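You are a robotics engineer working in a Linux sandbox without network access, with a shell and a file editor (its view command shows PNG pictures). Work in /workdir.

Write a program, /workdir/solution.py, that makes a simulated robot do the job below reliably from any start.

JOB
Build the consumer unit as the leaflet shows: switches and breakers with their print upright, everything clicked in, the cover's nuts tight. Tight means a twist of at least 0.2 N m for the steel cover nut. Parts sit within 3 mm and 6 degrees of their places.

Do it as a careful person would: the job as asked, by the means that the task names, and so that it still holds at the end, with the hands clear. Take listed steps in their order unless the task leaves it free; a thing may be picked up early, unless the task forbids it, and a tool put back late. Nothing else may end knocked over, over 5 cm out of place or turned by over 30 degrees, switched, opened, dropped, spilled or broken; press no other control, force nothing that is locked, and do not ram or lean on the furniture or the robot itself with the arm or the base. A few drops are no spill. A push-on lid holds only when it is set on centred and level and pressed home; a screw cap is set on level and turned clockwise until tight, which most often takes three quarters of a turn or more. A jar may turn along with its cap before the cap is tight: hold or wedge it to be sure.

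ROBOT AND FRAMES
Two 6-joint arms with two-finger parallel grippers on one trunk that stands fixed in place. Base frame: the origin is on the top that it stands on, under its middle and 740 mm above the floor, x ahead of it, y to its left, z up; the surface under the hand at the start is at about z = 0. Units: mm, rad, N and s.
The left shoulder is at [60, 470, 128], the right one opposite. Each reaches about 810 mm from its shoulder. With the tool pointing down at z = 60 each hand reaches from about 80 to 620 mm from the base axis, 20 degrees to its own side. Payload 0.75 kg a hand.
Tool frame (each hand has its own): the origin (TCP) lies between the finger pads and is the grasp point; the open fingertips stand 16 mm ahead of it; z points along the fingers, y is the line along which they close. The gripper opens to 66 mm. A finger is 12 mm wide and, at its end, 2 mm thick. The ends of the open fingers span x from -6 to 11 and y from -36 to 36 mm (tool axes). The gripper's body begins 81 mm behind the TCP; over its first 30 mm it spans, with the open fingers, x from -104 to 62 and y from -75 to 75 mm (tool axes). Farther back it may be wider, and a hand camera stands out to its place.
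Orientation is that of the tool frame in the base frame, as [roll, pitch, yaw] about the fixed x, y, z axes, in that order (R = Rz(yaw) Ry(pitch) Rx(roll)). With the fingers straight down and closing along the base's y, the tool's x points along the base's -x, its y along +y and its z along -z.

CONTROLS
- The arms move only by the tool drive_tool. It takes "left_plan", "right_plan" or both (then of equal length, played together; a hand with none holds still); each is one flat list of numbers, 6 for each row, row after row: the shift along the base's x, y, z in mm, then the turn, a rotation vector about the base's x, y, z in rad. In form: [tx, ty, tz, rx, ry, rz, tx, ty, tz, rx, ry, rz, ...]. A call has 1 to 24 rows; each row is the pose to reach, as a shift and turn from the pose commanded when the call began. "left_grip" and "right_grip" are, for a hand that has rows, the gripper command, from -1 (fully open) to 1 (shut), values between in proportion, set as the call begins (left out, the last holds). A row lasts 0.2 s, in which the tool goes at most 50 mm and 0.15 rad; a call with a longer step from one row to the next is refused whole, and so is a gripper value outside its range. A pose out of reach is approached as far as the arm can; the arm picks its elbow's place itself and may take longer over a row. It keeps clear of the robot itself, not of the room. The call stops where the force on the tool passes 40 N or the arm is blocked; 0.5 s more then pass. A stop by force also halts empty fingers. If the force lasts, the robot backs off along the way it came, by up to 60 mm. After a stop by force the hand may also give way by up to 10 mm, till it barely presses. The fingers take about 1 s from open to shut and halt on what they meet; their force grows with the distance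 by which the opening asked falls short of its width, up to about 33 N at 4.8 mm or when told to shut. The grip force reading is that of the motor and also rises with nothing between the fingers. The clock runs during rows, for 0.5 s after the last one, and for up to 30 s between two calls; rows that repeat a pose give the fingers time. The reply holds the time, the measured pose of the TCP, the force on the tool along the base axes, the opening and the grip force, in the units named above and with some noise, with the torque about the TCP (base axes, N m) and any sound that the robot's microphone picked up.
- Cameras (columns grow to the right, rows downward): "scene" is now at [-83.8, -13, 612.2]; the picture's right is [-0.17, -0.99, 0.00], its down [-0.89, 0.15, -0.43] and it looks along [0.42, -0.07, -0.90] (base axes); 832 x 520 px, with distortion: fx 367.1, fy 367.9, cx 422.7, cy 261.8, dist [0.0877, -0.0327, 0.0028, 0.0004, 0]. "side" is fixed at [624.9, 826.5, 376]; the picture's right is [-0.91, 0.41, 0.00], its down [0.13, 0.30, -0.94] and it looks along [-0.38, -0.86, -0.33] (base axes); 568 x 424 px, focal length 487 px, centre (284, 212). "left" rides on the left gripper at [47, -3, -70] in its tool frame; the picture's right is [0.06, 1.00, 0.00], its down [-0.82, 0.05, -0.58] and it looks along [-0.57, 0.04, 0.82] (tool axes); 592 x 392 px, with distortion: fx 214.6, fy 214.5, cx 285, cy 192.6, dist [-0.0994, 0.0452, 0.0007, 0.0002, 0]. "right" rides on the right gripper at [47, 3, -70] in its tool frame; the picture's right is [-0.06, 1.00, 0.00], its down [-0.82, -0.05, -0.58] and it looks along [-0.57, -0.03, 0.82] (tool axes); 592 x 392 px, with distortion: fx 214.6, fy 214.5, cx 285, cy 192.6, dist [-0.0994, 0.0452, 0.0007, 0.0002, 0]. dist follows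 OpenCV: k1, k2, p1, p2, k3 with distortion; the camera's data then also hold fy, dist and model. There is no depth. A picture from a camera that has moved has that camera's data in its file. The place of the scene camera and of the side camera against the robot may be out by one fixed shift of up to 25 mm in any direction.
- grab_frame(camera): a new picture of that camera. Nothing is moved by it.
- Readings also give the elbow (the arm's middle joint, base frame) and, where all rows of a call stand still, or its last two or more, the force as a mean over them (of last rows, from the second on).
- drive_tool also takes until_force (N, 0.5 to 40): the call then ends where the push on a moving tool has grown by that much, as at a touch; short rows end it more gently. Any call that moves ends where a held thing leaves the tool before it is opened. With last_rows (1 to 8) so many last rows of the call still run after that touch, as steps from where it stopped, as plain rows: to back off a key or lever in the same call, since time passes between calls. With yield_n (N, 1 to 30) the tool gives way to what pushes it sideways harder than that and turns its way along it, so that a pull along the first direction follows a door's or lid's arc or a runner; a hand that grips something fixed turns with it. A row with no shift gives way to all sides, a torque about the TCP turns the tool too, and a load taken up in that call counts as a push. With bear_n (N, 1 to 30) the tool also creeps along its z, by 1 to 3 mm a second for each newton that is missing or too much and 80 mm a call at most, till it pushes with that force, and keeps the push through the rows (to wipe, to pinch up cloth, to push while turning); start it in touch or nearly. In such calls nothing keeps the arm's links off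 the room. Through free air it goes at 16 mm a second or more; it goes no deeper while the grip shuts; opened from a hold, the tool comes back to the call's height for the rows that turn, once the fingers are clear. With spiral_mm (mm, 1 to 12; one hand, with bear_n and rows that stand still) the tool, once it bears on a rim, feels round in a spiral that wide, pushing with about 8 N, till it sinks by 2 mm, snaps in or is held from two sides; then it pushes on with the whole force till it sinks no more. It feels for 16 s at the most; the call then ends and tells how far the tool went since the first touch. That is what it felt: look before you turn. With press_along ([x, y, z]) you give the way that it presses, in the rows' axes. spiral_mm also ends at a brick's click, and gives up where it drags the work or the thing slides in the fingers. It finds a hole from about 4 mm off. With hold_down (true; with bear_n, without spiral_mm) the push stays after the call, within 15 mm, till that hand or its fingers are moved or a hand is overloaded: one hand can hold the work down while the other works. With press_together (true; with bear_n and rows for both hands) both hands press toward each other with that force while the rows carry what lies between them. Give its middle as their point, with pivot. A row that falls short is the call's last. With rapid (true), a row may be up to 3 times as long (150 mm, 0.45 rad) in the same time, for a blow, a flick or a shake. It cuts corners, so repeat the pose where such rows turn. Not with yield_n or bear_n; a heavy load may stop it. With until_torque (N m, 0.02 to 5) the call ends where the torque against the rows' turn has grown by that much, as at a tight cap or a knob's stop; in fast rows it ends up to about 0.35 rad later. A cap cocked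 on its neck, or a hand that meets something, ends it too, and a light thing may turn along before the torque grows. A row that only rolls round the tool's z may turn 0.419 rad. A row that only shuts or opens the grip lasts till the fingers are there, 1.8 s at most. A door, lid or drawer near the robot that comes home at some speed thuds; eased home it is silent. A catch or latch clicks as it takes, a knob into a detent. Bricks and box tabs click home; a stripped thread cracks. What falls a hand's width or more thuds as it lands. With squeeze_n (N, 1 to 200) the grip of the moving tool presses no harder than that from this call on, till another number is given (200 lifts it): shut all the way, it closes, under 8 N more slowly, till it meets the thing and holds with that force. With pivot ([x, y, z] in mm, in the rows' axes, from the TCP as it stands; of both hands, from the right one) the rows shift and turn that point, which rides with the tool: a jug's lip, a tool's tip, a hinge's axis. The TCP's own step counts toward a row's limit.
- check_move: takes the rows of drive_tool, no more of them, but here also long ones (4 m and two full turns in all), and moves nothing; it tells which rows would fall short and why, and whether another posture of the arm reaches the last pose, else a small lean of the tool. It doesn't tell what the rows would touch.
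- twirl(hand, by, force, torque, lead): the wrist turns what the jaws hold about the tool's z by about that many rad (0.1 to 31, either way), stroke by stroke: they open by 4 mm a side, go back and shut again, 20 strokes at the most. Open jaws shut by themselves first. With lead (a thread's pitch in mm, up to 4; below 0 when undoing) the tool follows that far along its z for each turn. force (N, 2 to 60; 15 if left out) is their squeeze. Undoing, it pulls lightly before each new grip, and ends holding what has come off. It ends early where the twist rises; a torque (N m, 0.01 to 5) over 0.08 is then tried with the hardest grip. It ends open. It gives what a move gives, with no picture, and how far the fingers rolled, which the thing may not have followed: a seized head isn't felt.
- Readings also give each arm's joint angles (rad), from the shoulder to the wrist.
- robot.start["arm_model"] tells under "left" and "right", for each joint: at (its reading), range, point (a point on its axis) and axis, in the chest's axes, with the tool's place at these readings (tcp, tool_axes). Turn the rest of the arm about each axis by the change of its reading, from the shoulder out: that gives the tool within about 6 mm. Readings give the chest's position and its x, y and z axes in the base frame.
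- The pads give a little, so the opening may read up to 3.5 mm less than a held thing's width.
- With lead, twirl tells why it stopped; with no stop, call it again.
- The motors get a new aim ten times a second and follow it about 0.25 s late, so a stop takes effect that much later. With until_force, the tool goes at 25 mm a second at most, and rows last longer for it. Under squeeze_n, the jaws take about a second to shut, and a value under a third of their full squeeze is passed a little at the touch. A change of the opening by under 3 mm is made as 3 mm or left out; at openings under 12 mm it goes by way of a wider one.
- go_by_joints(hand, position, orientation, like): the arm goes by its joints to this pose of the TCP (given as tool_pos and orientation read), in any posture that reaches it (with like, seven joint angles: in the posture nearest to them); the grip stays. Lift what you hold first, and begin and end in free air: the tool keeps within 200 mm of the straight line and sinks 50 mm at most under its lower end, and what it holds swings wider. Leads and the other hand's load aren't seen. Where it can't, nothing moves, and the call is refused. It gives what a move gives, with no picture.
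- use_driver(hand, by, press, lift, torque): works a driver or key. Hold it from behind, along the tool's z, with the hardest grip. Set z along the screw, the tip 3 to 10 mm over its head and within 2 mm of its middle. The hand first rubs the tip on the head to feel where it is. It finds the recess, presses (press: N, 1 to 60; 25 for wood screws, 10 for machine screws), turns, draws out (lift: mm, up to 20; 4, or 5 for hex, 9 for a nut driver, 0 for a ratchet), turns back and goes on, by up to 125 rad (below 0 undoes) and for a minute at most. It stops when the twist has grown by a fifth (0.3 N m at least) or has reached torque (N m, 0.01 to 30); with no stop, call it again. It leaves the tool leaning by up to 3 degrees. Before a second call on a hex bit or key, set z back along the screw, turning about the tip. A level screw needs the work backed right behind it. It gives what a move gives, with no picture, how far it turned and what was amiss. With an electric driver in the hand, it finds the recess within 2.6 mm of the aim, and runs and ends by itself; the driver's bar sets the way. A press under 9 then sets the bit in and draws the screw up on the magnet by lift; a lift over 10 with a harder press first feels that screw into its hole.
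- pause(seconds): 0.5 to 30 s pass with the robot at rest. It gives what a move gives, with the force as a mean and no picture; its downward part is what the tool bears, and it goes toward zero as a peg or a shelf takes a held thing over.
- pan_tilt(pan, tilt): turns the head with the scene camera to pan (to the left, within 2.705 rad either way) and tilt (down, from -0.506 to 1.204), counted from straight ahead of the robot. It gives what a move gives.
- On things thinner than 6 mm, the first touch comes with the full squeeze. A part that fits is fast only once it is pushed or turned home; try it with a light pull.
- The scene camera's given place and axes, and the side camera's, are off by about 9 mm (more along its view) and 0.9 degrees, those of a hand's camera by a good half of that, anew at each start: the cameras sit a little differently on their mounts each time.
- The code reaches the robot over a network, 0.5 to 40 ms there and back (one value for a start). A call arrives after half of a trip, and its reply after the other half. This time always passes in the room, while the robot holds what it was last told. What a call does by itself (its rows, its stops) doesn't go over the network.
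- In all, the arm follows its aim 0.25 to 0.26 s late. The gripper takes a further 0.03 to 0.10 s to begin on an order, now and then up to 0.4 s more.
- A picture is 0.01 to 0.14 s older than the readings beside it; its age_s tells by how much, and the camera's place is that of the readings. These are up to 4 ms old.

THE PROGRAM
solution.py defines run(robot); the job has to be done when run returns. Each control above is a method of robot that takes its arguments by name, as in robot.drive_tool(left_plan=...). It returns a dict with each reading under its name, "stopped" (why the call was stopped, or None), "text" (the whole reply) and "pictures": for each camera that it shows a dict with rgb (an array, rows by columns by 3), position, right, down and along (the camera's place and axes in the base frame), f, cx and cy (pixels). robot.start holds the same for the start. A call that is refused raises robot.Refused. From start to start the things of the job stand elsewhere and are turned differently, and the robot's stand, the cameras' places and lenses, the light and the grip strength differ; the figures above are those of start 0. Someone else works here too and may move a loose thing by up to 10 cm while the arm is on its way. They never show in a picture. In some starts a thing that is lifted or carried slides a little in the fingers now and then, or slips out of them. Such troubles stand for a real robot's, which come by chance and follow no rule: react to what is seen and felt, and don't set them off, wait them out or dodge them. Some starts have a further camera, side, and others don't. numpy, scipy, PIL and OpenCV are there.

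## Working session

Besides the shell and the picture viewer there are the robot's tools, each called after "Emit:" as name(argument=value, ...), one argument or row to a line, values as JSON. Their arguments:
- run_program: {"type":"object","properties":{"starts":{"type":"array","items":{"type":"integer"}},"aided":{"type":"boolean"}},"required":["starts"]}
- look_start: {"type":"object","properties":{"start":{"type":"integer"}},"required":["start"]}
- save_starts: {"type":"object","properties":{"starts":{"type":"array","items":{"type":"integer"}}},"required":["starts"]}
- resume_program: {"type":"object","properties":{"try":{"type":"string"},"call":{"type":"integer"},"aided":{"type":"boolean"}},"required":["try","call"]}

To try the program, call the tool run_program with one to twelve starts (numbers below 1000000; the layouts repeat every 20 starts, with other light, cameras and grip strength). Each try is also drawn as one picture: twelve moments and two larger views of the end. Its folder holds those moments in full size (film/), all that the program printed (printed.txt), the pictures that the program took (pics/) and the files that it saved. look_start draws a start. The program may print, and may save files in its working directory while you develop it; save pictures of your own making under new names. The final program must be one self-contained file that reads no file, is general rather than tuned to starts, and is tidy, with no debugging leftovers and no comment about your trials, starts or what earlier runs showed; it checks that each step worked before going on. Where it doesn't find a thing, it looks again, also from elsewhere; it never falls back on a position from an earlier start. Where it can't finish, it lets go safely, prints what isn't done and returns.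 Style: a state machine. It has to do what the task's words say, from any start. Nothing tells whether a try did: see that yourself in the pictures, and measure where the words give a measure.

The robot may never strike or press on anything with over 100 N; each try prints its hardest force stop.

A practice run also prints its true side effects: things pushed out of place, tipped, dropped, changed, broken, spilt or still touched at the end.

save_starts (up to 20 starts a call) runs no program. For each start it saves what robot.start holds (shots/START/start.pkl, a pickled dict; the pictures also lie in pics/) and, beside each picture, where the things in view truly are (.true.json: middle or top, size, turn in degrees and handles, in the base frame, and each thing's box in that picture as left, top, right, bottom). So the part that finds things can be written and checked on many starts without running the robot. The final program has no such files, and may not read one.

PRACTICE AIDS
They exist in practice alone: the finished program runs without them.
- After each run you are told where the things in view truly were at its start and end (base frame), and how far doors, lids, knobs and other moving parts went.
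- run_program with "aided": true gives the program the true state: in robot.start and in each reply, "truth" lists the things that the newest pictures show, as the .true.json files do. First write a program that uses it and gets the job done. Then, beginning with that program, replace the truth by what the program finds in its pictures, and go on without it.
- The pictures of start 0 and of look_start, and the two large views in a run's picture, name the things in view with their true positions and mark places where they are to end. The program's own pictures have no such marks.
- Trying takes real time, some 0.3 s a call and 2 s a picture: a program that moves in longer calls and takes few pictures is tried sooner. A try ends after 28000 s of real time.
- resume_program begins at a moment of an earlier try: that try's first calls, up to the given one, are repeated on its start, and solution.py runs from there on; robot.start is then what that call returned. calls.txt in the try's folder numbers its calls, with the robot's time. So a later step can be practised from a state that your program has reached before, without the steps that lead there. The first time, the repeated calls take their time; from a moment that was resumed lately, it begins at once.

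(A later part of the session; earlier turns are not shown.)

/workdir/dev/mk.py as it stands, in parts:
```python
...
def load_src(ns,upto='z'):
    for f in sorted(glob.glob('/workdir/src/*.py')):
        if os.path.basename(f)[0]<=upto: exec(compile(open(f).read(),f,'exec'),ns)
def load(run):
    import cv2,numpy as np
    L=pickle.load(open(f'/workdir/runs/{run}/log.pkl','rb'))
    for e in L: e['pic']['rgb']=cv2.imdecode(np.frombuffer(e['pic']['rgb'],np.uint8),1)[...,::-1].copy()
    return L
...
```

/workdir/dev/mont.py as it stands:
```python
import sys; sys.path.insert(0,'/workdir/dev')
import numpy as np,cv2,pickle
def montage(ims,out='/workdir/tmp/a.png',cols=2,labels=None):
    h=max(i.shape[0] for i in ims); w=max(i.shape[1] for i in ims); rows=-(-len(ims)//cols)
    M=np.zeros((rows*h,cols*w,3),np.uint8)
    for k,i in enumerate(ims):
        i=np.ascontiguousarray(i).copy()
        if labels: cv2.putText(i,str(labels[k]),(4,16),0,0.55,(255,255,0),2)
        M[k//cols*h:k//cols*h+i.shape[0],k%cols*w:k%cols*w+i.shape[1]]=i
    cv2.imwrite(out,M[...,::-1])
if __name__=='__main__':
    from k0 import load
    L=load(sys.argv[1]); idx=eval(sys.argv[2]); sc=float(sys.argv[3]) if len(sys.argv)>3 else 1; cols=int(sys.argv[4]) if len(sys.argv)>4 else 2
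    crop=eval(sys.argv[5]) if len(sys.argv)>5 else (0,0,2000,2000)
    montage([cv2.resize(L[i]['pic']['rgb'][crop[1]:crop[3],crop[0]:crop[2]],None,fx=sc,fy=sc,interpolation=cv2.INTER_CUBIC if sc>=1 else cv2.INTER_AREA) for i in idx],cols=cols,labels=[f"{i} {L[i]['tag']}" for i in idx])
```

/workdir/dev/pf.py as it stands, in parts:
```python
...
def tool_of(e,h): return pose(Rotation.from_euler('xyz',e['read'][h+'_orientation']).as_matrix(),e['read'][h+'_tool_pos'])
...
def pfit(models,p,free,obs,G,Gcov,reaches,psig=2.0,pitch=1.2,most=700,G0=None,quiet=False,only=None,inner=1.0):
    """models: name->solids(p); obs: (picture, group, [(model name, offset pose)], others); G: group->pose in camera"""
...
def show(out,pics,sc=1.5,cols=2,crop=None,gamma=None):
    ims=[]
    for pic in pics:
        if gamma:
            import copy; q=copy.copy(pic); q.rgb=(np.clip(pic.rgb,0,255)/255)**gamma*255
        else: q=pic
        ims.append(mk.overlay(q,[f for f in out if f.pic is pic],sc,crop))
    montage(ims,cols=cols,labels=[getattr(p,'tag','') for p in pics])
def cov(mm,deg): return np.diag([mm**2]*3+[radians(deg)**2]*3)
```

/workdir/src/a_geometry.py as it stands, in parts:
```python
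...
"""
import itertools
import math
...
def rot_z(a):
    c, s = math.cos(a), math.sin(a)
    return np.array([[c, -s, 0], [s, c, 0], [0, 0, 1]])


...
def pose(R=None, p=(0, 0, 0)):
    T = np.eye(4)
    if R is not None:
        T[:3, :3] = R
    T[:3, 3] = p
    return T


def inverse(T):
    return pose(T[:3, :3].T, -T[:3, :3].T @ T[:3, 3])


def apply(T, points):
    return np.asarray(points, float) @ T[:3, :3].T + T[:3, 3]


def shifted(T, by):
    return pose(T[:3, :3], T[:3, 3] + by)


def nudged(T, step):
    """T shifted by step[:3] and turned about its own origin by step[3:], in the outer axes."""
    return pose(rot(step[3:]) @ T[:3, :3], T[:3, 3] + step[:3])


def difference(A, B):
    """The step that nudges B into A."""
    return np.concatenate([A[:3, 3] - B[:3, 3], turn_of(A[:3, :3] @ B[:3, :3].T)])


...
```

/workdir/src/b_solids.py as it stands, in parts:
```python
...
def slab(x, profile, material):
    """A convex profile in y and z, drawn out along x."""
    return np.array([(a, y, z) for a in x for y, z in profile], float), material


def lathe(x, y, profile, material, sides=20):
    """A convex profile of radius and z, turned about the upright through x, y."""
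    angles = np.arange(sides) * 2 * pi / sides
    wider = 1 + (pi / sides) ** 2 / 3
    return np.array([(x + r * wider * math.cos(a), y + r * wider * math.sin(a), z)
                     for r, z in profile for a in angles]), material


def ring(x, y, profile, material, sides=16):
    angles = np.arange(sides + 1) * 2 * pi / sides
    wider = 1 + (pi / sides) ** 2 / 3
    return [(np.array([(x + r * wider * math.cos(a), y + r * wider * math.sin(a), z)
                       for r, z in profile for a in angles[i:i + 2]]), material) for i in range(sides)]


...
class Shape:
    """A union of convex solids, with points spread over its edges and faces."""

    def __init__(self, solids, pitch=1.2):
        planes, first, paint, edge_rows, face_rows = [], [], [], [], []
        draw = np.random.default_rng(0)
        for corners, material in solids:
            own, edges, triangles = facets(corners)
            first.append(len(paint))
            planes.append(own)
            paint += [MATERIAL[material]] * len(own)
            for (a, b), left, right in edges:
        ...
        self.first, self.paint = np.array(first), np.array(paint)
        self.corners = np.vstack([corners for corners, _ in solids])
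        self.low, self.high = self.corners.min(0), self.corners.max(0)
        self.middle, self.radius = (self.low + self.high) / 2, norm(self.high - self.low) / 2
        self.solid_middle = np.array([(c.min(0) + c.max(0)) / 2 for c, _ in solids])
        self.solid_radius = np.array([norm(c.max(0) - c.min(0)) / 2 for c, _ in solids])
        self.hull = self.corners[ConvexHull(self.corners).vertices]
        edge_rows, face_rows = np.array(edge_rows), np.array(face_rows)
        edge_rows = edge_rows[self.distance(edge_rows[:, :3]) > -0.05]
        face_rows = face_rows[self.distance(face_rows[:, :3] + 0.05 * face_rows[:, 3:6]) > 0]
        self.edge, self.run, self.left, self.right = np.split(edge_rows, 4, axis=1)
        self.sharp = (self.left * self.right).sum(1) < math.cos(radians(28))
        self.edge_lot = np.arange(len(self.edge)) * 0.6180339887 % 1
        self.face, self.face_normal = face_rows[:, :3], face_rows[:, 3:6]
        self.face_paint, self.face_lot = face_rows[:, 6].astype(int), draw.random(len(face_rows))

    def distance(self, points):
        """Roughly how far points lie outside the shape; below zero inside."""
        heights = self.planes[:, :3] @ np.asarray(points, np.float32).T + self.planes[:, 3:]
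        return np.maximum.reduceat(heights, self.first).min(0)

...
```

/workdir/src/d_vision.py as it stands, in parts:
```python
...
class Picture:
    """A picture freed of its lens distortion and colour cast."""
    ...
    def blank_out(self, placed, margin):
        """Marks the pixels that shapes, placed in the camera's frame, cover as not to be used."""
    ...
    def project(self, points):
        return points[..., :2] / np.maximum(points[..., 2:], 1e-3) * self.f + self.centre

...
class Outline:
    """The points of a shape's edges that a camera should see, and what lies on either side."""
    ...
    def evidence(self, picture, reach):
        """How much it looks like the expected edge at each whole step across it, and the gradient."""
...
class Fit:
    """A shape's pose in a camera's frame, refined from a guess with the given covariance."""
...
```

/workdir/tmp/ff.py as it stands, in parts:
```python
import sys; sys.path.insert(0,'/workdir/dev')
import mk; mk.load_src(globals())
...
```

```bash
cd /workdir; python3 - <<'E'
s=open('/workdir/src/b_solids.py').read()
s=s.replace("    def __init__(self, solids, pitch=1.2):","    def __init__(self, solids, pitch=1.2, lowest=-np.inf):")
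s=s.replace("        edge_rows = edge_rows[self.distance(edge_rows[:, :3]) > -0.05]","        edge_rows = edge_rows[(self.distance(edge_rows[:, :3]) > -0.05) & (edge_rows[:, 2] > lowest)]")
open('/workdir/src/b_solids.py','w').write(s)
E
cat > src/c1_gripper.py <<'E'


# ---------------------------------------------------------------- the gripper, in its tool frame

TIP = np.array([2.5, 0.0, 16.0])
OPEN = 66.0


def finger_solids(opening):
    """Both fingers: two struts each that meet in the tip, and the root behind them."""
    apex = [(0.8, 0.1, 16), (0.8, 1.0, 16), (0.8, 1.85, -1.5), (0.8, 7.9, -1.5)]
    struts = [apex + [(7.6, 0.1, 16), (7.6, 1.0, 16), (17.35, 5.3, -36), (17.65, 24.5, -36),
                      (7.8, 5.3, -36), (7.8, 24.5, -36)],
              apex + [(-2.6, 0.1, 16), (-2.6, 1.0, 16), (-21.3, 5.2, -36), (-21.3, 20.8, -36),
                      (-10.8, 5.2, -36), (-10.8, 20.8, -36)]]
    roots = [[(x, y, z) for y in (5.3, 26.5) for x, z in outline] for outline in (
        ((7.8, -36), (17.5, -36), (24.5, -43), (27, -51), (25, -59), (18, -62)),
        ((-10.8, -36), (-21.3, -36), (-27, -52), (-25, -60), (-18, -62)),
        ((-20, -57), (20, -57), (-20, -78), (20, -78)))]
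    return [((np.array(corners) + (0, opening / 2, 0)) * (1, side, 1), 'robot')
            for side in (1, -1) for corners in struts + roots]


@functools.lru_cache(maxsize=None)
def finger_shape(opening):
    return Shape(finger_solids(opening), pitch=0.7, lowest=-31)


def fingers(opening):
    return finger_shape(round(opening * 2) / 2)
E
sed -i 's/^import itertools/import functools\nimport itertools/' src/a_geometry.py
cat >> src/d_vision.py <<'E'


def spread(shift, turn):
    """A pose's covariance from its standard deviations, in mm and in degrees."""
    return np.diag(np.concatenate([np.ones(3) * shift, np.radians(np.ones(3) * turn)]) ** 2)


def find_fingers(picture, opening, guess):
    """The tool's pose in its own camera's frame, from where the fingers show."""
    shape = fingers(opening)
    outline = Outline(picture, shape, guess, (), most=150)
    outer = outline.weight == 1
    reach = 45
    score = cv2.blur(outline.evidence(picture, reach)[0][outer], (3, 1))
    shifts = np.array(list(itertools.product(*[np.arange(-a, a + 0.1, b) for a, b in ((9, 1), (9, 1), (16, 2))])))
    seen = picture.project(apply(guess, outline.points[outer])[None] + shifts[:, None])
    offset = ((seen - outline.pixels[outer]) * outline.normal[outer]).sum(2)
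    total = score[np.arange(outer.sum()), np.clip(np.round(offset).astype(int) + reach, 0, 2 * reach)].sum(1)
    return Fit(picture, shape, shifted(guess, shifts[total.argmax()]), spread(8, 0.5), reaches=(6, 3, 3))
E
cat >> dev/pf.py <<'E'
_mounts={}
def mount_of(run,h,L):
    if (run,h) not in _mounts:
        fits=[]
        for e in [e for e in L if e['cam']==h and e['read'][h+'_grasp_force']<5][:5]:
            pic=Picture(e['pic']); fits.append(find_fingers(pic,e['read'][h+'_gripper_width'],inverse(pic.given)@tool_of(e,h)))
        fits.sort(key=lambda f:-f.match); _mounts[run,h]=fits[0].pose
        print(run,h,[(round(f.match,2),inverse(f.pose)[:3,3].round(1).tolist()) for f in fits[:3]])
    return _mounts[run,h]
def hand_pic(run,L,i,gains=(1,1,1)):
    e=L[i]; h=e['cam']; pic=Picture(e['pic'],gains); pic.tag=f'{run[:3]}_{run[9:]} {i}'; pic.e=e
    if h in('left','right'):
        M=mount_of(run,h,L); pic.blank_out([(fingers(e['read'][h+'_gripper_width']),M)],3); pic.cam=tool_of(e,h)@inverse(M); pic.mount=M
    else: pic.cam=pic.given
    return pic
E
cat > tmp/fb.py <<'E'
import sys; sys.path.insert(0,'/workdir/dev')
import mk; mk.load_src(globals())
for f in ('pf','pm'): exec(open(f'/workdir/dev/{f}.py').read())
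run='003_start4'; L=mk.load(run); B=pose(rot_z(radians(-91)),(363,52,9))
pics=[hand_pic(run,L,i) for i in range(19)]
G={i:inverse(p.cam)@B for i,p in enumerate(pics)}; G0=dict(G)
obs=[(p,i,[('b',np.eye(4))],[]) for i,p in enumerate(pics)]
p={**BASE,'railh':25,'stoph':40,'ringh':11,'wallh':11}
p,G,out=pfit({'b':base_solids},p,[],obs,G,cov(5,2),(16,10,6),G0=G0)
pickle.dump((p,G),open('/workdir/tmp/fb.pkl','wb'))
show(out,[pics[i] for i in (2,6,8,10,14,17)],1.4,2)
E
sed -i 's/^import sys; /import sys,pickle; /' tmp/fb.py; time python3 tmp/fb.py
```

```text
Traceback (most recent call last):
  File "/workdir/tmp/fb.py", line 5, in <module>
    pics=[hand_pic(run,L,i) for i in range(19)]
          ~~~~~~~~^^^^^^^^^
  File "<string>", line 77, in hand_pic
  File "<string>", line 70, in mount_of
  File "/workdir/src/d_vision.py", line 186, in find_fingers
    shape = fingers(opening)
  File "/workdir/src/c1_gripper.py", line 30, in fingers
    return finger_shape(round(opening * 2) / 2)
  File "/workdir/src/c1_gripper.py", line 26, in finger_shape
    return Shape(finger_solids(opening), pitch=0.7, lowest=-31)
                 ~~~~~~~~~~~~~^^^^^^^^^
  File "<string>", line 28, in finger_solids
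TypeError: 'float' object is not subscriptable

real	0m0.781s
user	0m0.831s
sys	0m0.086s
```

View /workdir/tmp/a.png

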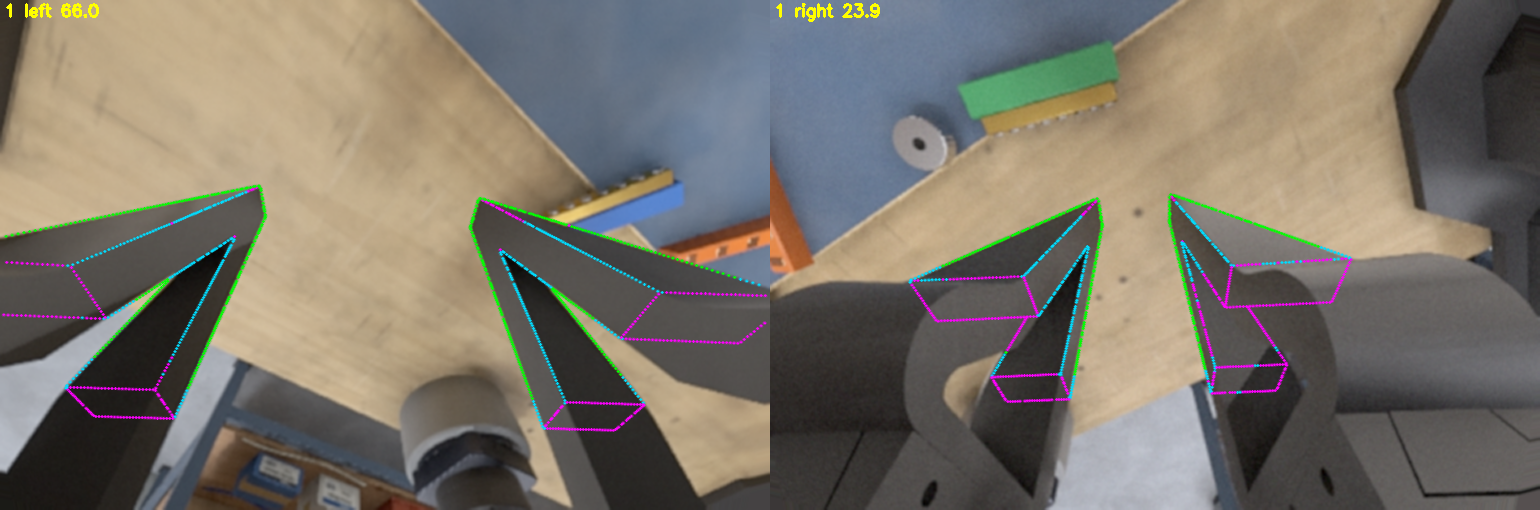

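```bash
cd /workdir; python3 - <<'E'
s=open('/workdir/dev/pm.py').read()
open('/workdir/dev/pm.py','w').write(s[:s.index('def finger_solids')])
E
time python3 tmp/fb.py
```

```text
003_start4 left [(np.float64(0.96), [35.6, -3.4, -59.9]), (np.float64(0.96), [35.6, -3.4, -59.9]), (np.float64(0.95), [35.6, -3.5, -60.0])]
reach 16 match 0.45 rms 3.09
reach 10 match 0.52 rms 1.99
reach 6 match 0.57 rms 1.34

real	0m5.947s
user	0m7.884s
sys	0m0.484s
```

View /workdir/tmp/a.png

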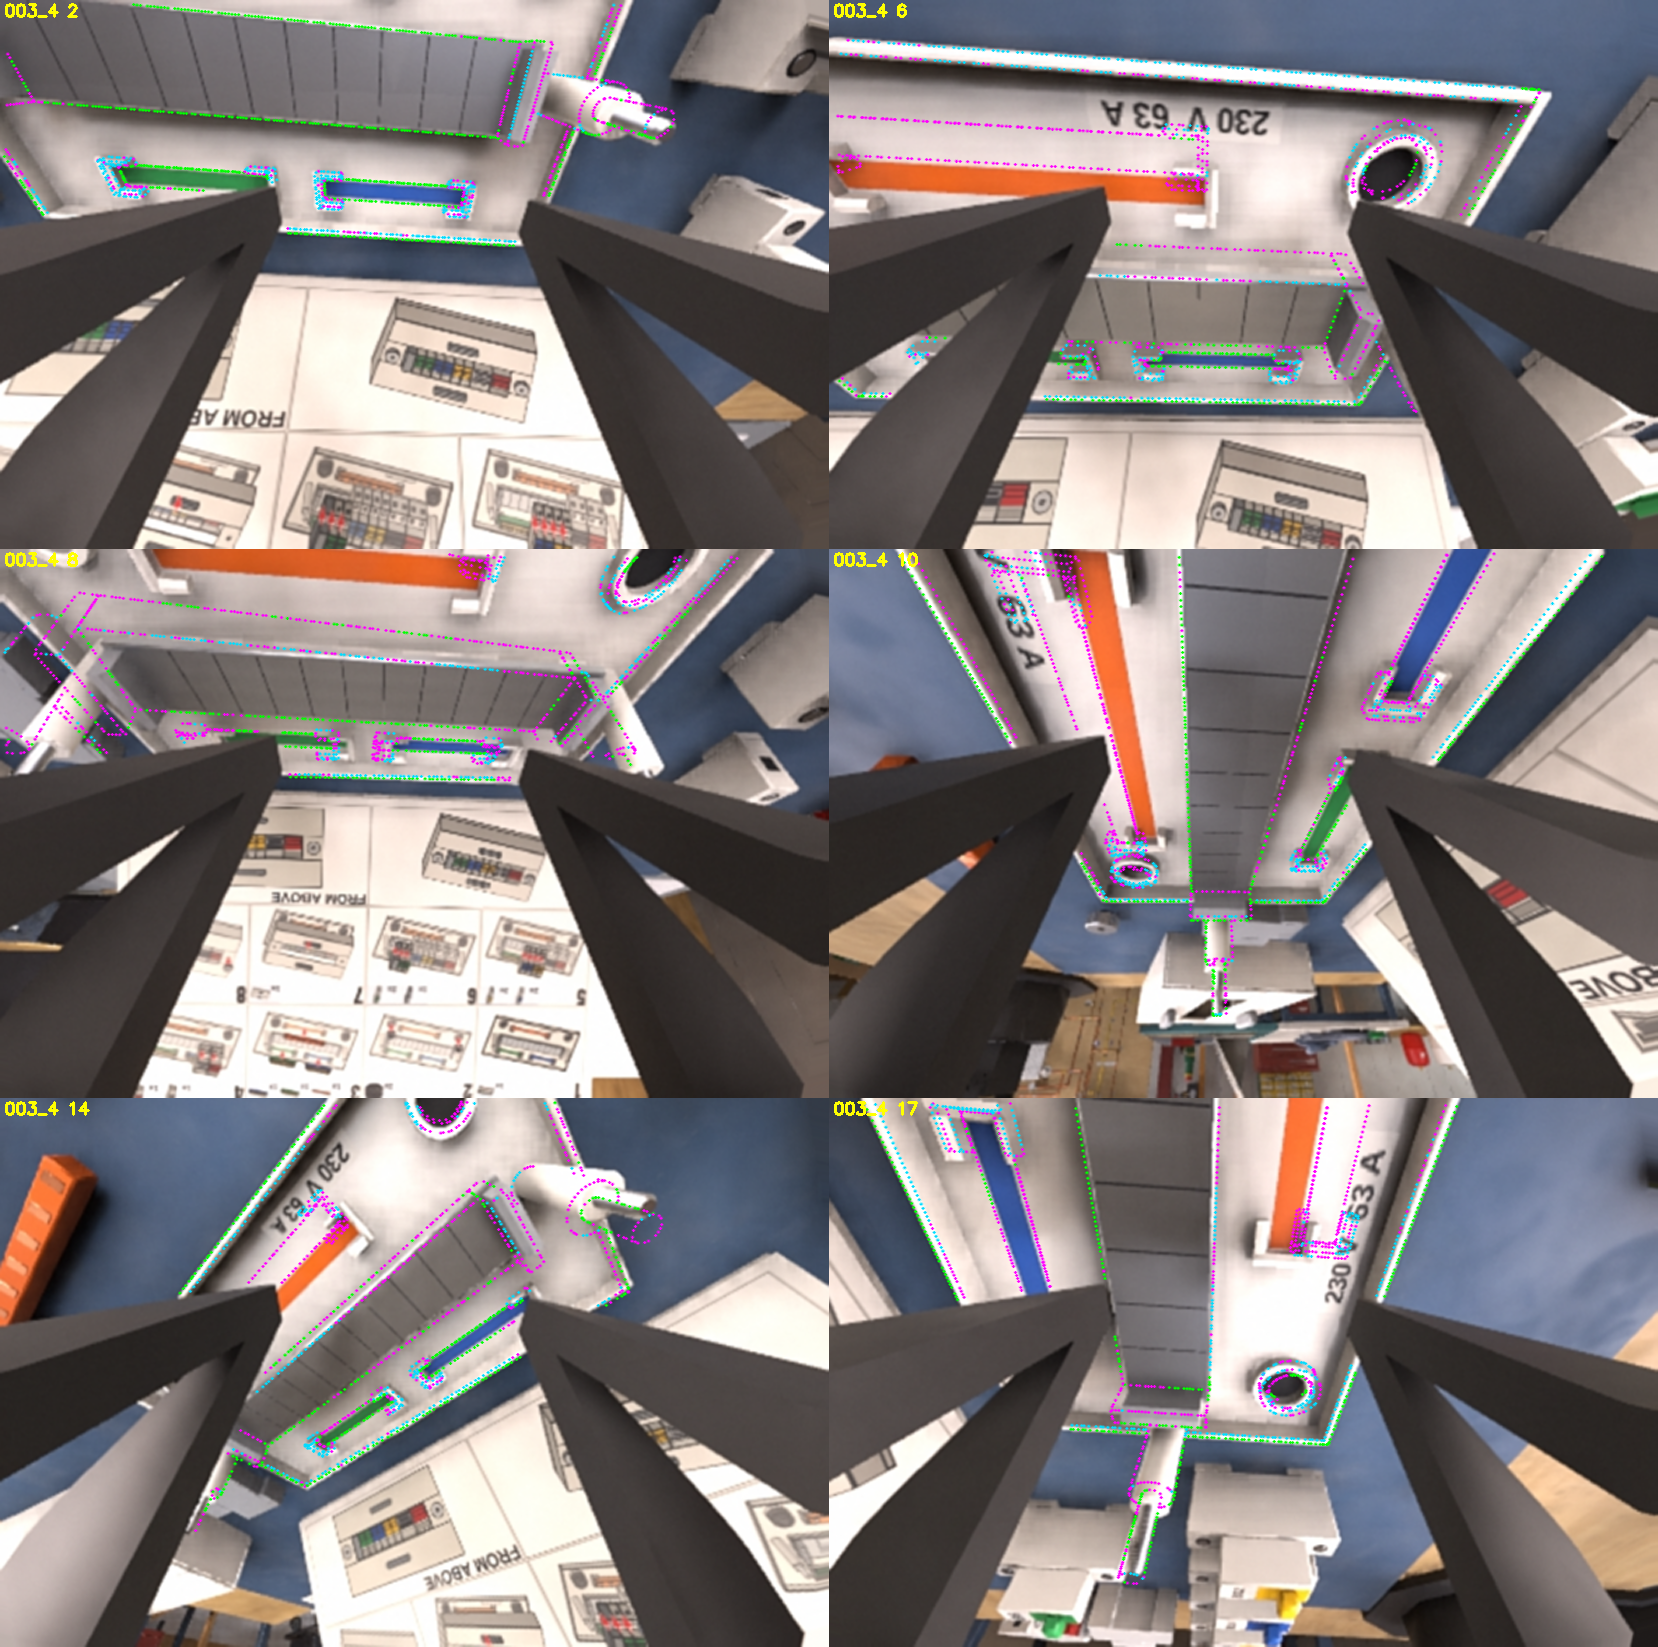

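```bash
cd /workdir; python3 - <<'E'
import sys; sys.path.insert(0,'dev')
from k0 import load; from mont import montage; import cv2
L=load('003_start4')
def c(i,x,y,w=180,h=120): return cv2.resize(L[i]['pic']['rgb'][y:y+h,x:x+w],None,fx=3.2,fy=3.2,interpolation=cv2.INTER_CUBIC)
montage([c(8,30,0),c(8,330,0),c(7,300,0),c(5,330,20),c(4,400,0),c(2,320,10),c(6,200,70),c(10,120,0),c(4,200,110)],cols=3)
E
```

```text
(no output)
```

View /workdir/tmp/a.png

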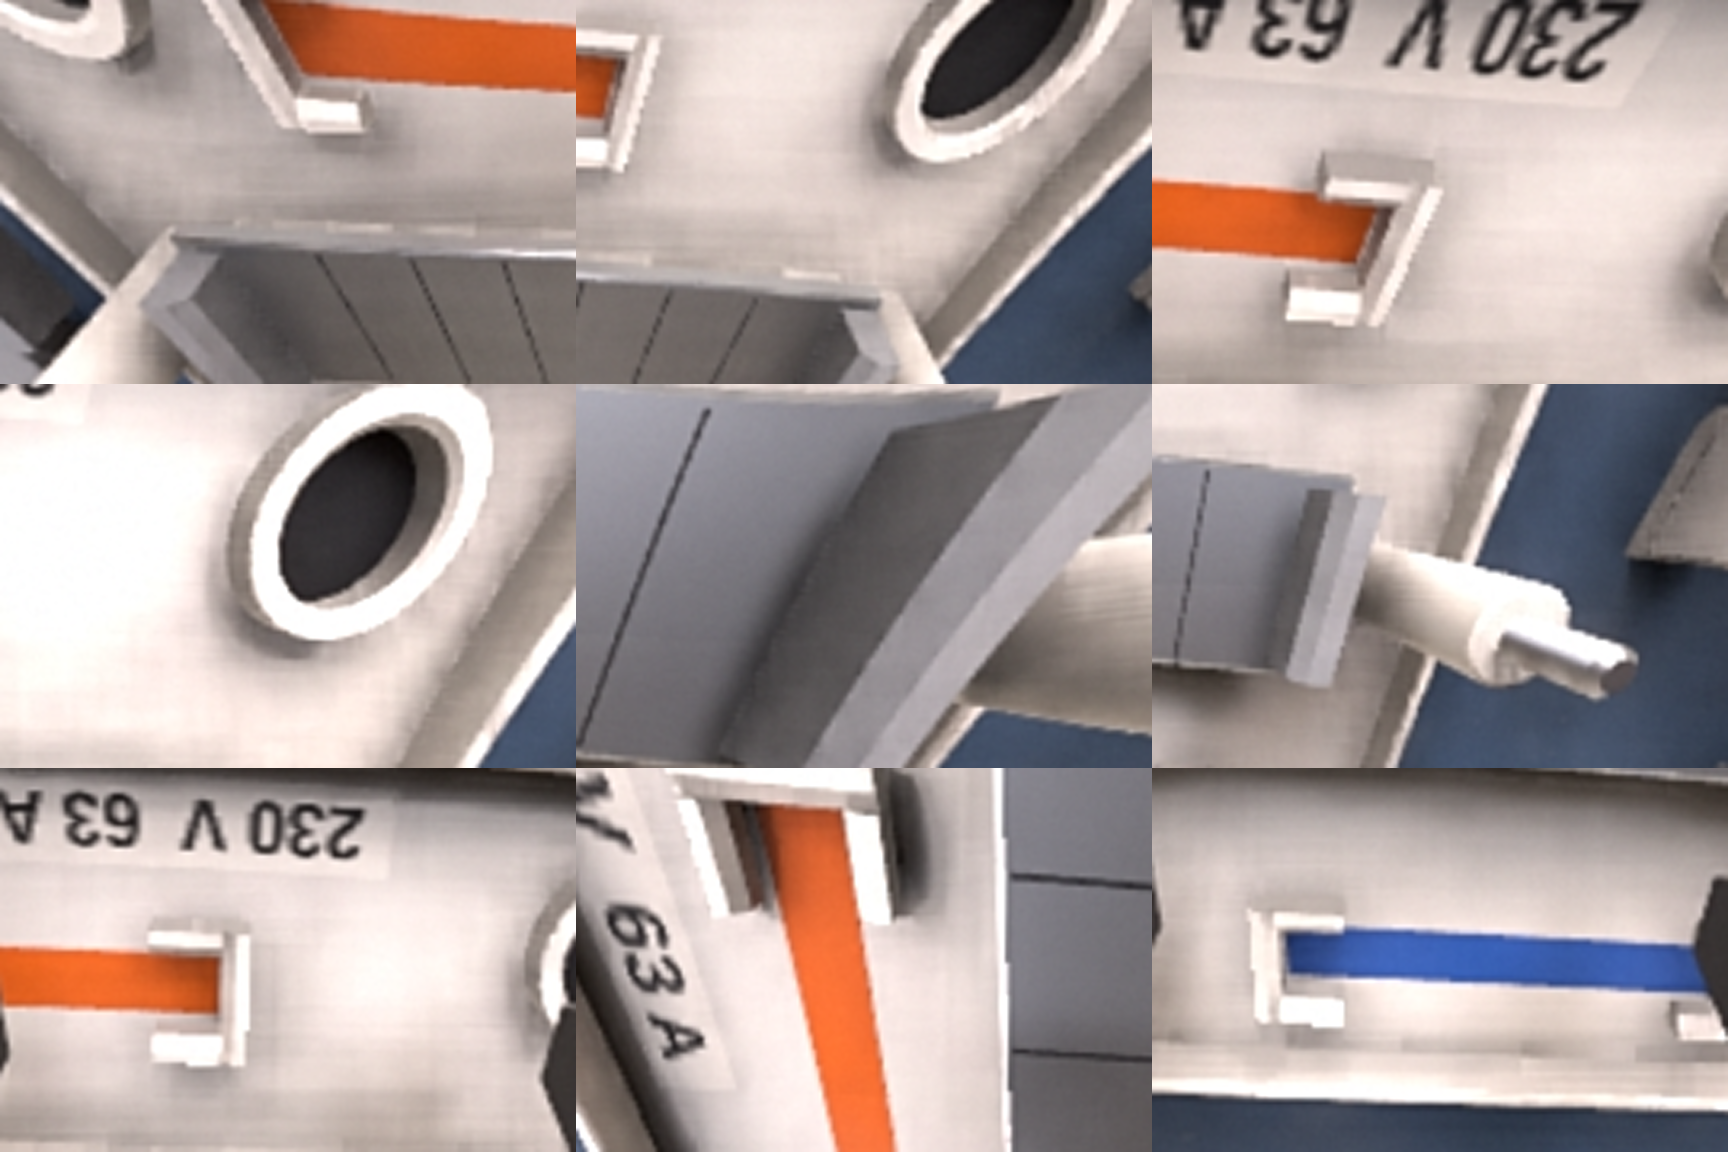

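```bash
cd /workdir; cat > dev/pm.py <<'E'
"""parametric models for measuring"""
def base_solids(p):
    F=p['floor']; S=[box((-140,140),(-80,80),(0,F),'white')]
    t=p['rimt']; H=p['rimh']; L=p['L']; W=p['W']
    S=[box((-L,L),(-W,W),(0,F),'white')]
    for s in (-1,1):
        S+=[box((-L,L),(s*W,s*(W-t)),(0,H),'white'),box((s*L,s*(L-t)),(-W,W),(0,H),'white')]
        S+=[(np.array([(s*x,y,z) for x,z in((p['stop0'],p['railh']),(p['stop1'],p['railh']),(p['stop1'],p['stoph']),(p['stop0']+p['stopc'],p['stoph']),(p['stop0'],p['stoph']-p['stopd'])) for y in(-p['stopw'],p['stopw'])]),'grey')]
        S+=[lathe(s*p['postx'],0,[(p['postr'],F),(p['postr'],p['posth'])],'white'),lathe(s*p['postx'],0,[(p['studr'],p['posth']),(p['studr'],p['studc']),(p['studr2'],p['studh'])],'steel',12)]
        S+=ring(s*p['holex'],p['holey'],[(p['holer'],F),(p['ringr'],F),(p['ringr'],p['ringh']),(p['holer'],p['ringh'])],'white')
        S+=[lathe(s*p['holex'],p['holey'],[(p['holer']+.2,F),(p['holer']+.2,F+.3)],'black',16)]
    S+=[box((-p['raill'],p['raill']),(-p['railw'],p['railw']),(p['rail0'],p['railh']),'rail'),box((-p['raill'],p['raill']),(-p['plw'],p['plw']),(F,p['rail0']),'white')]
    for x,y,l,m in ((p['busx'],p['busy'],62,'orange'),(p['bluex'],p['bary'],40,'blue'),(p['greenx'],p['bary'],40,'green')):
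        S+=[box((x-l-p['stripl'],x+l+p['stripl']),(y-p['stripw'],y+p['stripw']),(F,F+.3),m)]
        g=p['gap']; w=p['wall']; h=p['wallh']; c=p['wallc']; ge=p['gape']
        for s in (-1,1):
            S+=[(np.array([(x+s*(l+ge+a),y+b,z) for a,z in((0,F),(w,F),(w,h),(c,h),(0,h-p['walld'])) for b in (-6-g-w,6+g+w)]),'white')]
            for k in (-1,1):
                S+=[slab((x+s*(l+ge),x+s*(l-p['walll'])),[(y+k*(6+g+a),z) for a,z in((0,F),(w,F),(w,h),(c,h),(0,h-p['walld']))],'white')]
    return S
BASE=dict(L=140,W=80,floor=4,rimt=3,rimh=14,stop0=99.5,stop1=105.5,stopw=15,stoph=38,stopc=3,stopd=3,postx=122,postr=7.5,posth=59,studr=3.5,studr2=2.5,studc=82,studh=85,holex=110,holey=-54,holer=10,ringr=14,ringh=11,
 railw=17.5,railh=25,rail0=18,raill=106,plw=16.5,busx=18,busy=-44,bluex=-55,greenx=55,bary=54,stripw=5,stripl=0,gap=.5,gape=.5,wall=3,wallh=11,wallc=1.5,walld=2,walll=10)
E
cat > tmp/fb.py <<'E'
import sys,pickle; sys.path.insert(0,'/workdir/dev')
import mk; mk.load_src(globals())
for f in ('pf','pm'): exec(open(f'/workdir/dev/{f}.py').read())
run='003_start4'; L=mk.load(run); B=pose(rot_z(radians(-91)),(363,52,9))
pics=[hand_pic(run,L,i) for i in range(19)]
G={i:inverse(p.cam)@B for i,p in enumerate(pics)}; G0=dict(G)
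obs=[(p,i,[('b',np.eye(4))],[]) for i,p in enumerate(pics)]
M={'b':base_solids}; p=BASE
p,G,out=pfit(M,p,'busx busy bary holey'.split(),obs,G,cov(4,1.5),(18,12,8),G0=G0)
free=[k for k in BASE if k not in('L','W')]
p,G,out=pfit(M,p,free,obs,G,cov(4,1.5),(8,6,4,3,3),G0=G0,psig=1)
pickle.dump((p,G),open('/workdir/tmp/fb.pkl','wb'))
for i in G:
    T=B@inverse(G[i])@pics[i].mount; d=difference(T,tool_of(L[i],'left')); print(i,d[:3].round(1),np.degrees(d[3:]).round(1),end=' | ')
show(out,[pics[i] for i in (2,6,8,10,14,17)],1.4,2)
E
time python3 tmp/fb.py
```

```text
003_start4 left [(np.float64(0.96), [35.6, -3.4, -59.9]), (np.float64(0.96), [35.6, -3.4, -59.9]), (np.float64(0.95), [35.6, -3.5, -60.0])]
reach 18 match 0.58 rms 2.98
reach 12 match 0.68 rms 1.99
reach 8 match 0.74 rms 1.39
busx=15.46(0.05), busy=-41.98(0.02), bary=55.51(0.02), holey=-52.52(0.04)
reach 8 match 0.79 rms 1.27
reach 6 match 0.83 rms 0.96
reach 4 match 0.87 rms 0.67
reach 3 match 0.87 rms 0.59
reach 3 match 0.87 rms 0.58
floor=3.59(0.28), rimt=3.19(0.03), rimh=14.47(0.28), stop0=99.59(0.07), stop1=102.37(0.08), stopw=15.04(0.04), stoph=39.74(0.28), stopc=2.76(0.09), stopd=3.91(0.14), postx=122.73(0.09), postr=7.19(0.03), posth=62.41(0.29), studr=2.97(0.03), studr2=1.83(0.11), studc=81.57(0.30), studh=83.10(0.29), holex=108.39(0.07), holey=-52.15(0.04), holer=10.54(0.04), ringr=14.23(0.04), ringh=9.64(0.29), railw=16.79(0.02), railh=23.22(0.28), rail0=23.16(0.28), raill=106.29(0.18), plw=13.92(0.07), busx=15.42(0.07), busy=-41.86(0.02), bluex=-55.34(0.07), greenx=53.51(0.09), bary=55.74(0.04), stripw=4.89(0.01), stripl=0.40(0.09), gap=2.62(0.04), gape=0.54(0.05), wall=2.00(0.06), wallh=10.49(0.28), wallc=2.06(0.05), walld=-0.75(0.10), walll=10.05(0.06)
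0 [ 0.2 -4.  -3. ] [-0.1 -2.6  0.4] | 1 [-3.4 -5.9 -1.3] [-0.8 -2.7  0.1] | 2 [-3.2 -6.2 -1.3] [-0.4 -3.  -0.4] | 3 [-5.1 -5.1 -0.5] [-1.6 -2.9 -0.6] | 4 [-2.9 -6.2 -0.5] [-0.3 -1.6 -0.3] | 5 [-3.2 -6.5 -1.4] [-0.1 -2.7 -0.4] | 6 [-3.1 -6.1 -2. ] [-0.9 -2.5 -0.6] | 7 [-6.5 -6.8  0.7] [ 0.1 -1.9 -0.3] | 8 [-5.8 -7.5  0.9] [-0.2 -2.1 -0.3] | 9 [-3.8 -6.1 -1.6] [-0.4 -2.9  0.4] | 10 [-3.1 -3.1 -1.2] [-0.6 -2.4  0. ] | 11 [-4.3 -0.9 -1.9] [-0.3 -2.   0.3] | 12 [-3.8 -5.7 -1.7] [-0.4 -2.9  0.3] | 13 [-1.8 -5.5 -1.8] [-0.7 -2.6 -0.2] | 14 [-3.4 -5.4 -1.8] [-0.8 -3.1 -0.2] | 15 [-3.4 -5.7 -2.1] [-0.8 -3.  -0.4] | 16 [-3.  -6.4 -2.2] [-0.6 -3.  -0.5] | 17 [-2.6 -6.7 -2. ] [-0.8 -2.6 -0.7] | 18 [-2.8 -6.5 -2.3] [-0.5 -3.  -0.6] | 
real	0m13.499s
user	0m19.779s
sys	0m0.892s
```

View /workdir/tmp/a.png

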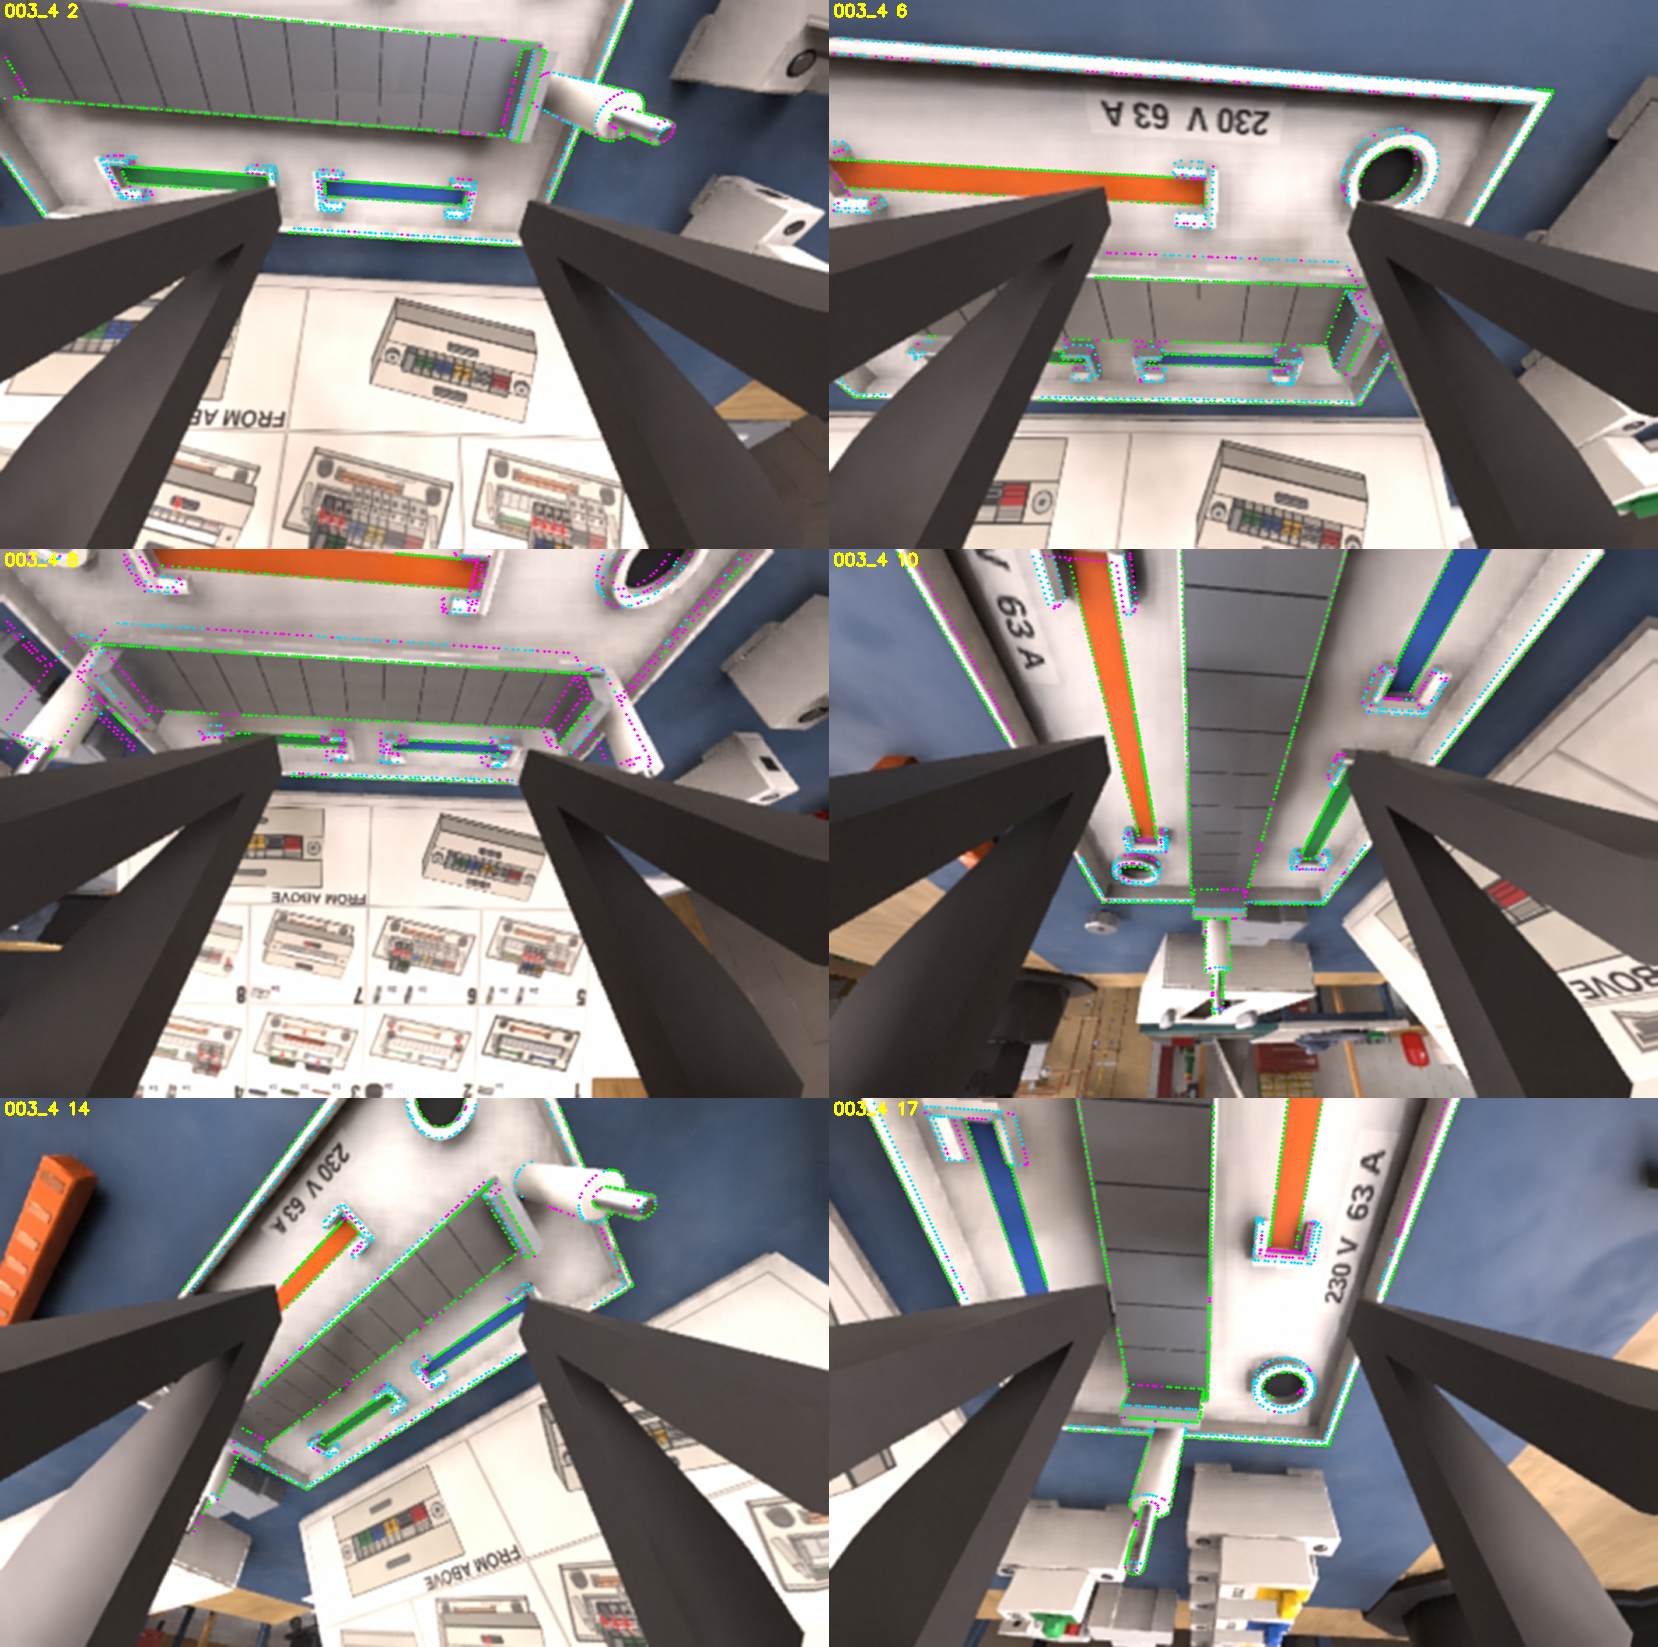

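```bash
cd /workdir; cat > tmp/fb.py <<'E'
import sys,pickle; sys.path.insert(0,'/workdir/dev')
import mk; mk.load_src(globals())
for f in ('pf','pm'): exec(open(f'/workdir/dev/{f}.py').read())
run='003_start4'; L=mk.load(run); B=pose(rot_z(radians(-91)),(363,52,9))
pics=[hand_pic(run,L,i) for i in range(19)]
corr=np.r_[-3.2,-6.2,-1,np.radians([-.6,-2.9,-.3])]
G={i:p.mount@inverse(nudged(tool_of(p.e,'left'),corr))@B for i,p in enumerate(pics)}; G0=dict(G)
obs=[(p,i,[('b',np.eye(4))],[]) for i,p in enumerate(pics)]
M={'b':base_solids}; p={**BASE,**dict(rimh=15,stoph=40.5,stopd=4,postx=122.5,postr=7.1,posth=63,studr=3,studr2=2,studc=83,holex=108.4,holey=-52,holer=10.5,ringr=14.2,ringh=10,railw=17,railh=24,rail0=23.6,plw=17.5,busx=15.5,busy=-42,bluex=-55,greenx=54,bary=55.7,wallh=11)}
p,G,out=pfit(M,p,[],obs,G,cov(2,1),(6,4),G0=G0)
free=[k for k in BASE if k not in('L','W','studh','rail0')]
p,G,out=pfit(M,p,free,obs,G,cov(3,1.5),(4,3,3,2),G0=G0,psig=.5)
pickle.dump((p,G),open('/workdir/tmp/fb.pkl','wb'))
for i in G:
    T=B@inverse(G[i])@pics[i].mount; d=difference(T,tool_of(L[i],'left')); print(i,d[:3].round(1),np.degrees(d[3:]).round(1),end=' | ')
show(out,[pics[i] for i in (4,7,8,11)],1.4,2)
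E
time python3 tmp/fb.py
```

```text
003_start4 left [(np.float64(0.96), [35.6, -3.4, -59.9]), (np.float64(0.96), [35.6, -3.4, -59.9]), (np.float64(0.95), [35.6, -3.5, -60.0])]
reach 6 match 0.85 rms 0.91
reach 4 match 0.87 rms 0.68

reach 4 match 0.89 rms 0.63
reach 3 match 0.90 rms 0.57
reach 3 match 0.91 rms 0.56
reach 2 match 0.90 rms 0.55
floor=4.31(0.05), rimt=3.23(0.03), rimh=15.32(0.05), stop0=99.59(0.06), stop1=107.05(0.08), stopw=15.08(0.04), stoph=39.94(0.09), stopc=2.95(0.10), stopd=3.25(0.12), postx=122.47(0.08), postr=7.13(0.03), posth=63.53(0.09), studr=2.92(0.03), studr2=1.72(0.09), studc=83.26(0.19), holex=107.94(0.07), holey=-51.94(0.04), holer=10.39(0.04), ringr=14.34(0.04), ringh=10.39(0.09), railw=16.72(0.01), railh=23.66(0.04), raill=107.44(0.15), plw=16.73(0.01), busx=15.66(0.06), busy=-41.81(0.02), bluex=-54.98(0.06), greenx=54.68(0.08), bary=55.79(0.04), stripw=4.88(0.01), stripl=0.03(0.07), gap=0.60(0.03), gape=0.45(0.05), wall=4.06(0.04), wallh=11.54(0.06), wallc=1.82(0.04), walld=2.43(0.08), walll=10.19(0.05)
0 [-1.7 -3.9 -4.1] [-0.3 -3.4  0.1] | 1 [-3.3 -5.9 -0.7] [-0.8 -2.7  0.1] | 2 [-3.4 -6.  -0.7] [-0.5 -3.1 -0.5] | 3 [-4.8 -6.9  0.4] [-1.2 -2.7 -0.5] | 4 [-3.2 -6.8 -1. ] [-0.5 -2.7 -0.3] | 5 [-3.2 -6.4 -1.3] [-0.6 -2.9 -0.5] | 6 [-3.1 -6.2 -1.3] [-0.8 -2.5 -0.6] | 7 [-5.9 -4.9  0.8] [-1.9 -2.  -1.7] | 8 [-5.6 -9.  -0.3] [-1.1 -2.6 -1. ] | 9 [-4.  -5.6 -1. ] [-0.5 -3.   0.4] | 10 [-2.9 -5.5 -0.3] [-0.4 -2.3 -0. ] | 11 [-4.3 -4.4 -1.1] [ 0.1 -2.   0.4] | 12 [-3.9 -5.3 -1. ] [-0.5 -2.9  0.3] | 13 [-1.1 -5.6 -0.9] [-0.7 -2.4 -0.2] | 14 [-3.3 -5.5 -0.9] [-0.8 -3.1 -0.2] | 15 [-3.6 -6.2 -1.2] [-0.7 -3.1 -0.4] | 16 [-3.1 -6.6 -1.4] [-0.5 -3.1 -0.6] | 17 [-2.4 -6.9 -1. ] [-0.8 -2.5 -0.7] | 18 [-2.8 -6.7 -1.4] [-0.4 -3.  -0.6] | 
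real	0m10.114s
user	0m14.653s
sys	0m0.805s
```

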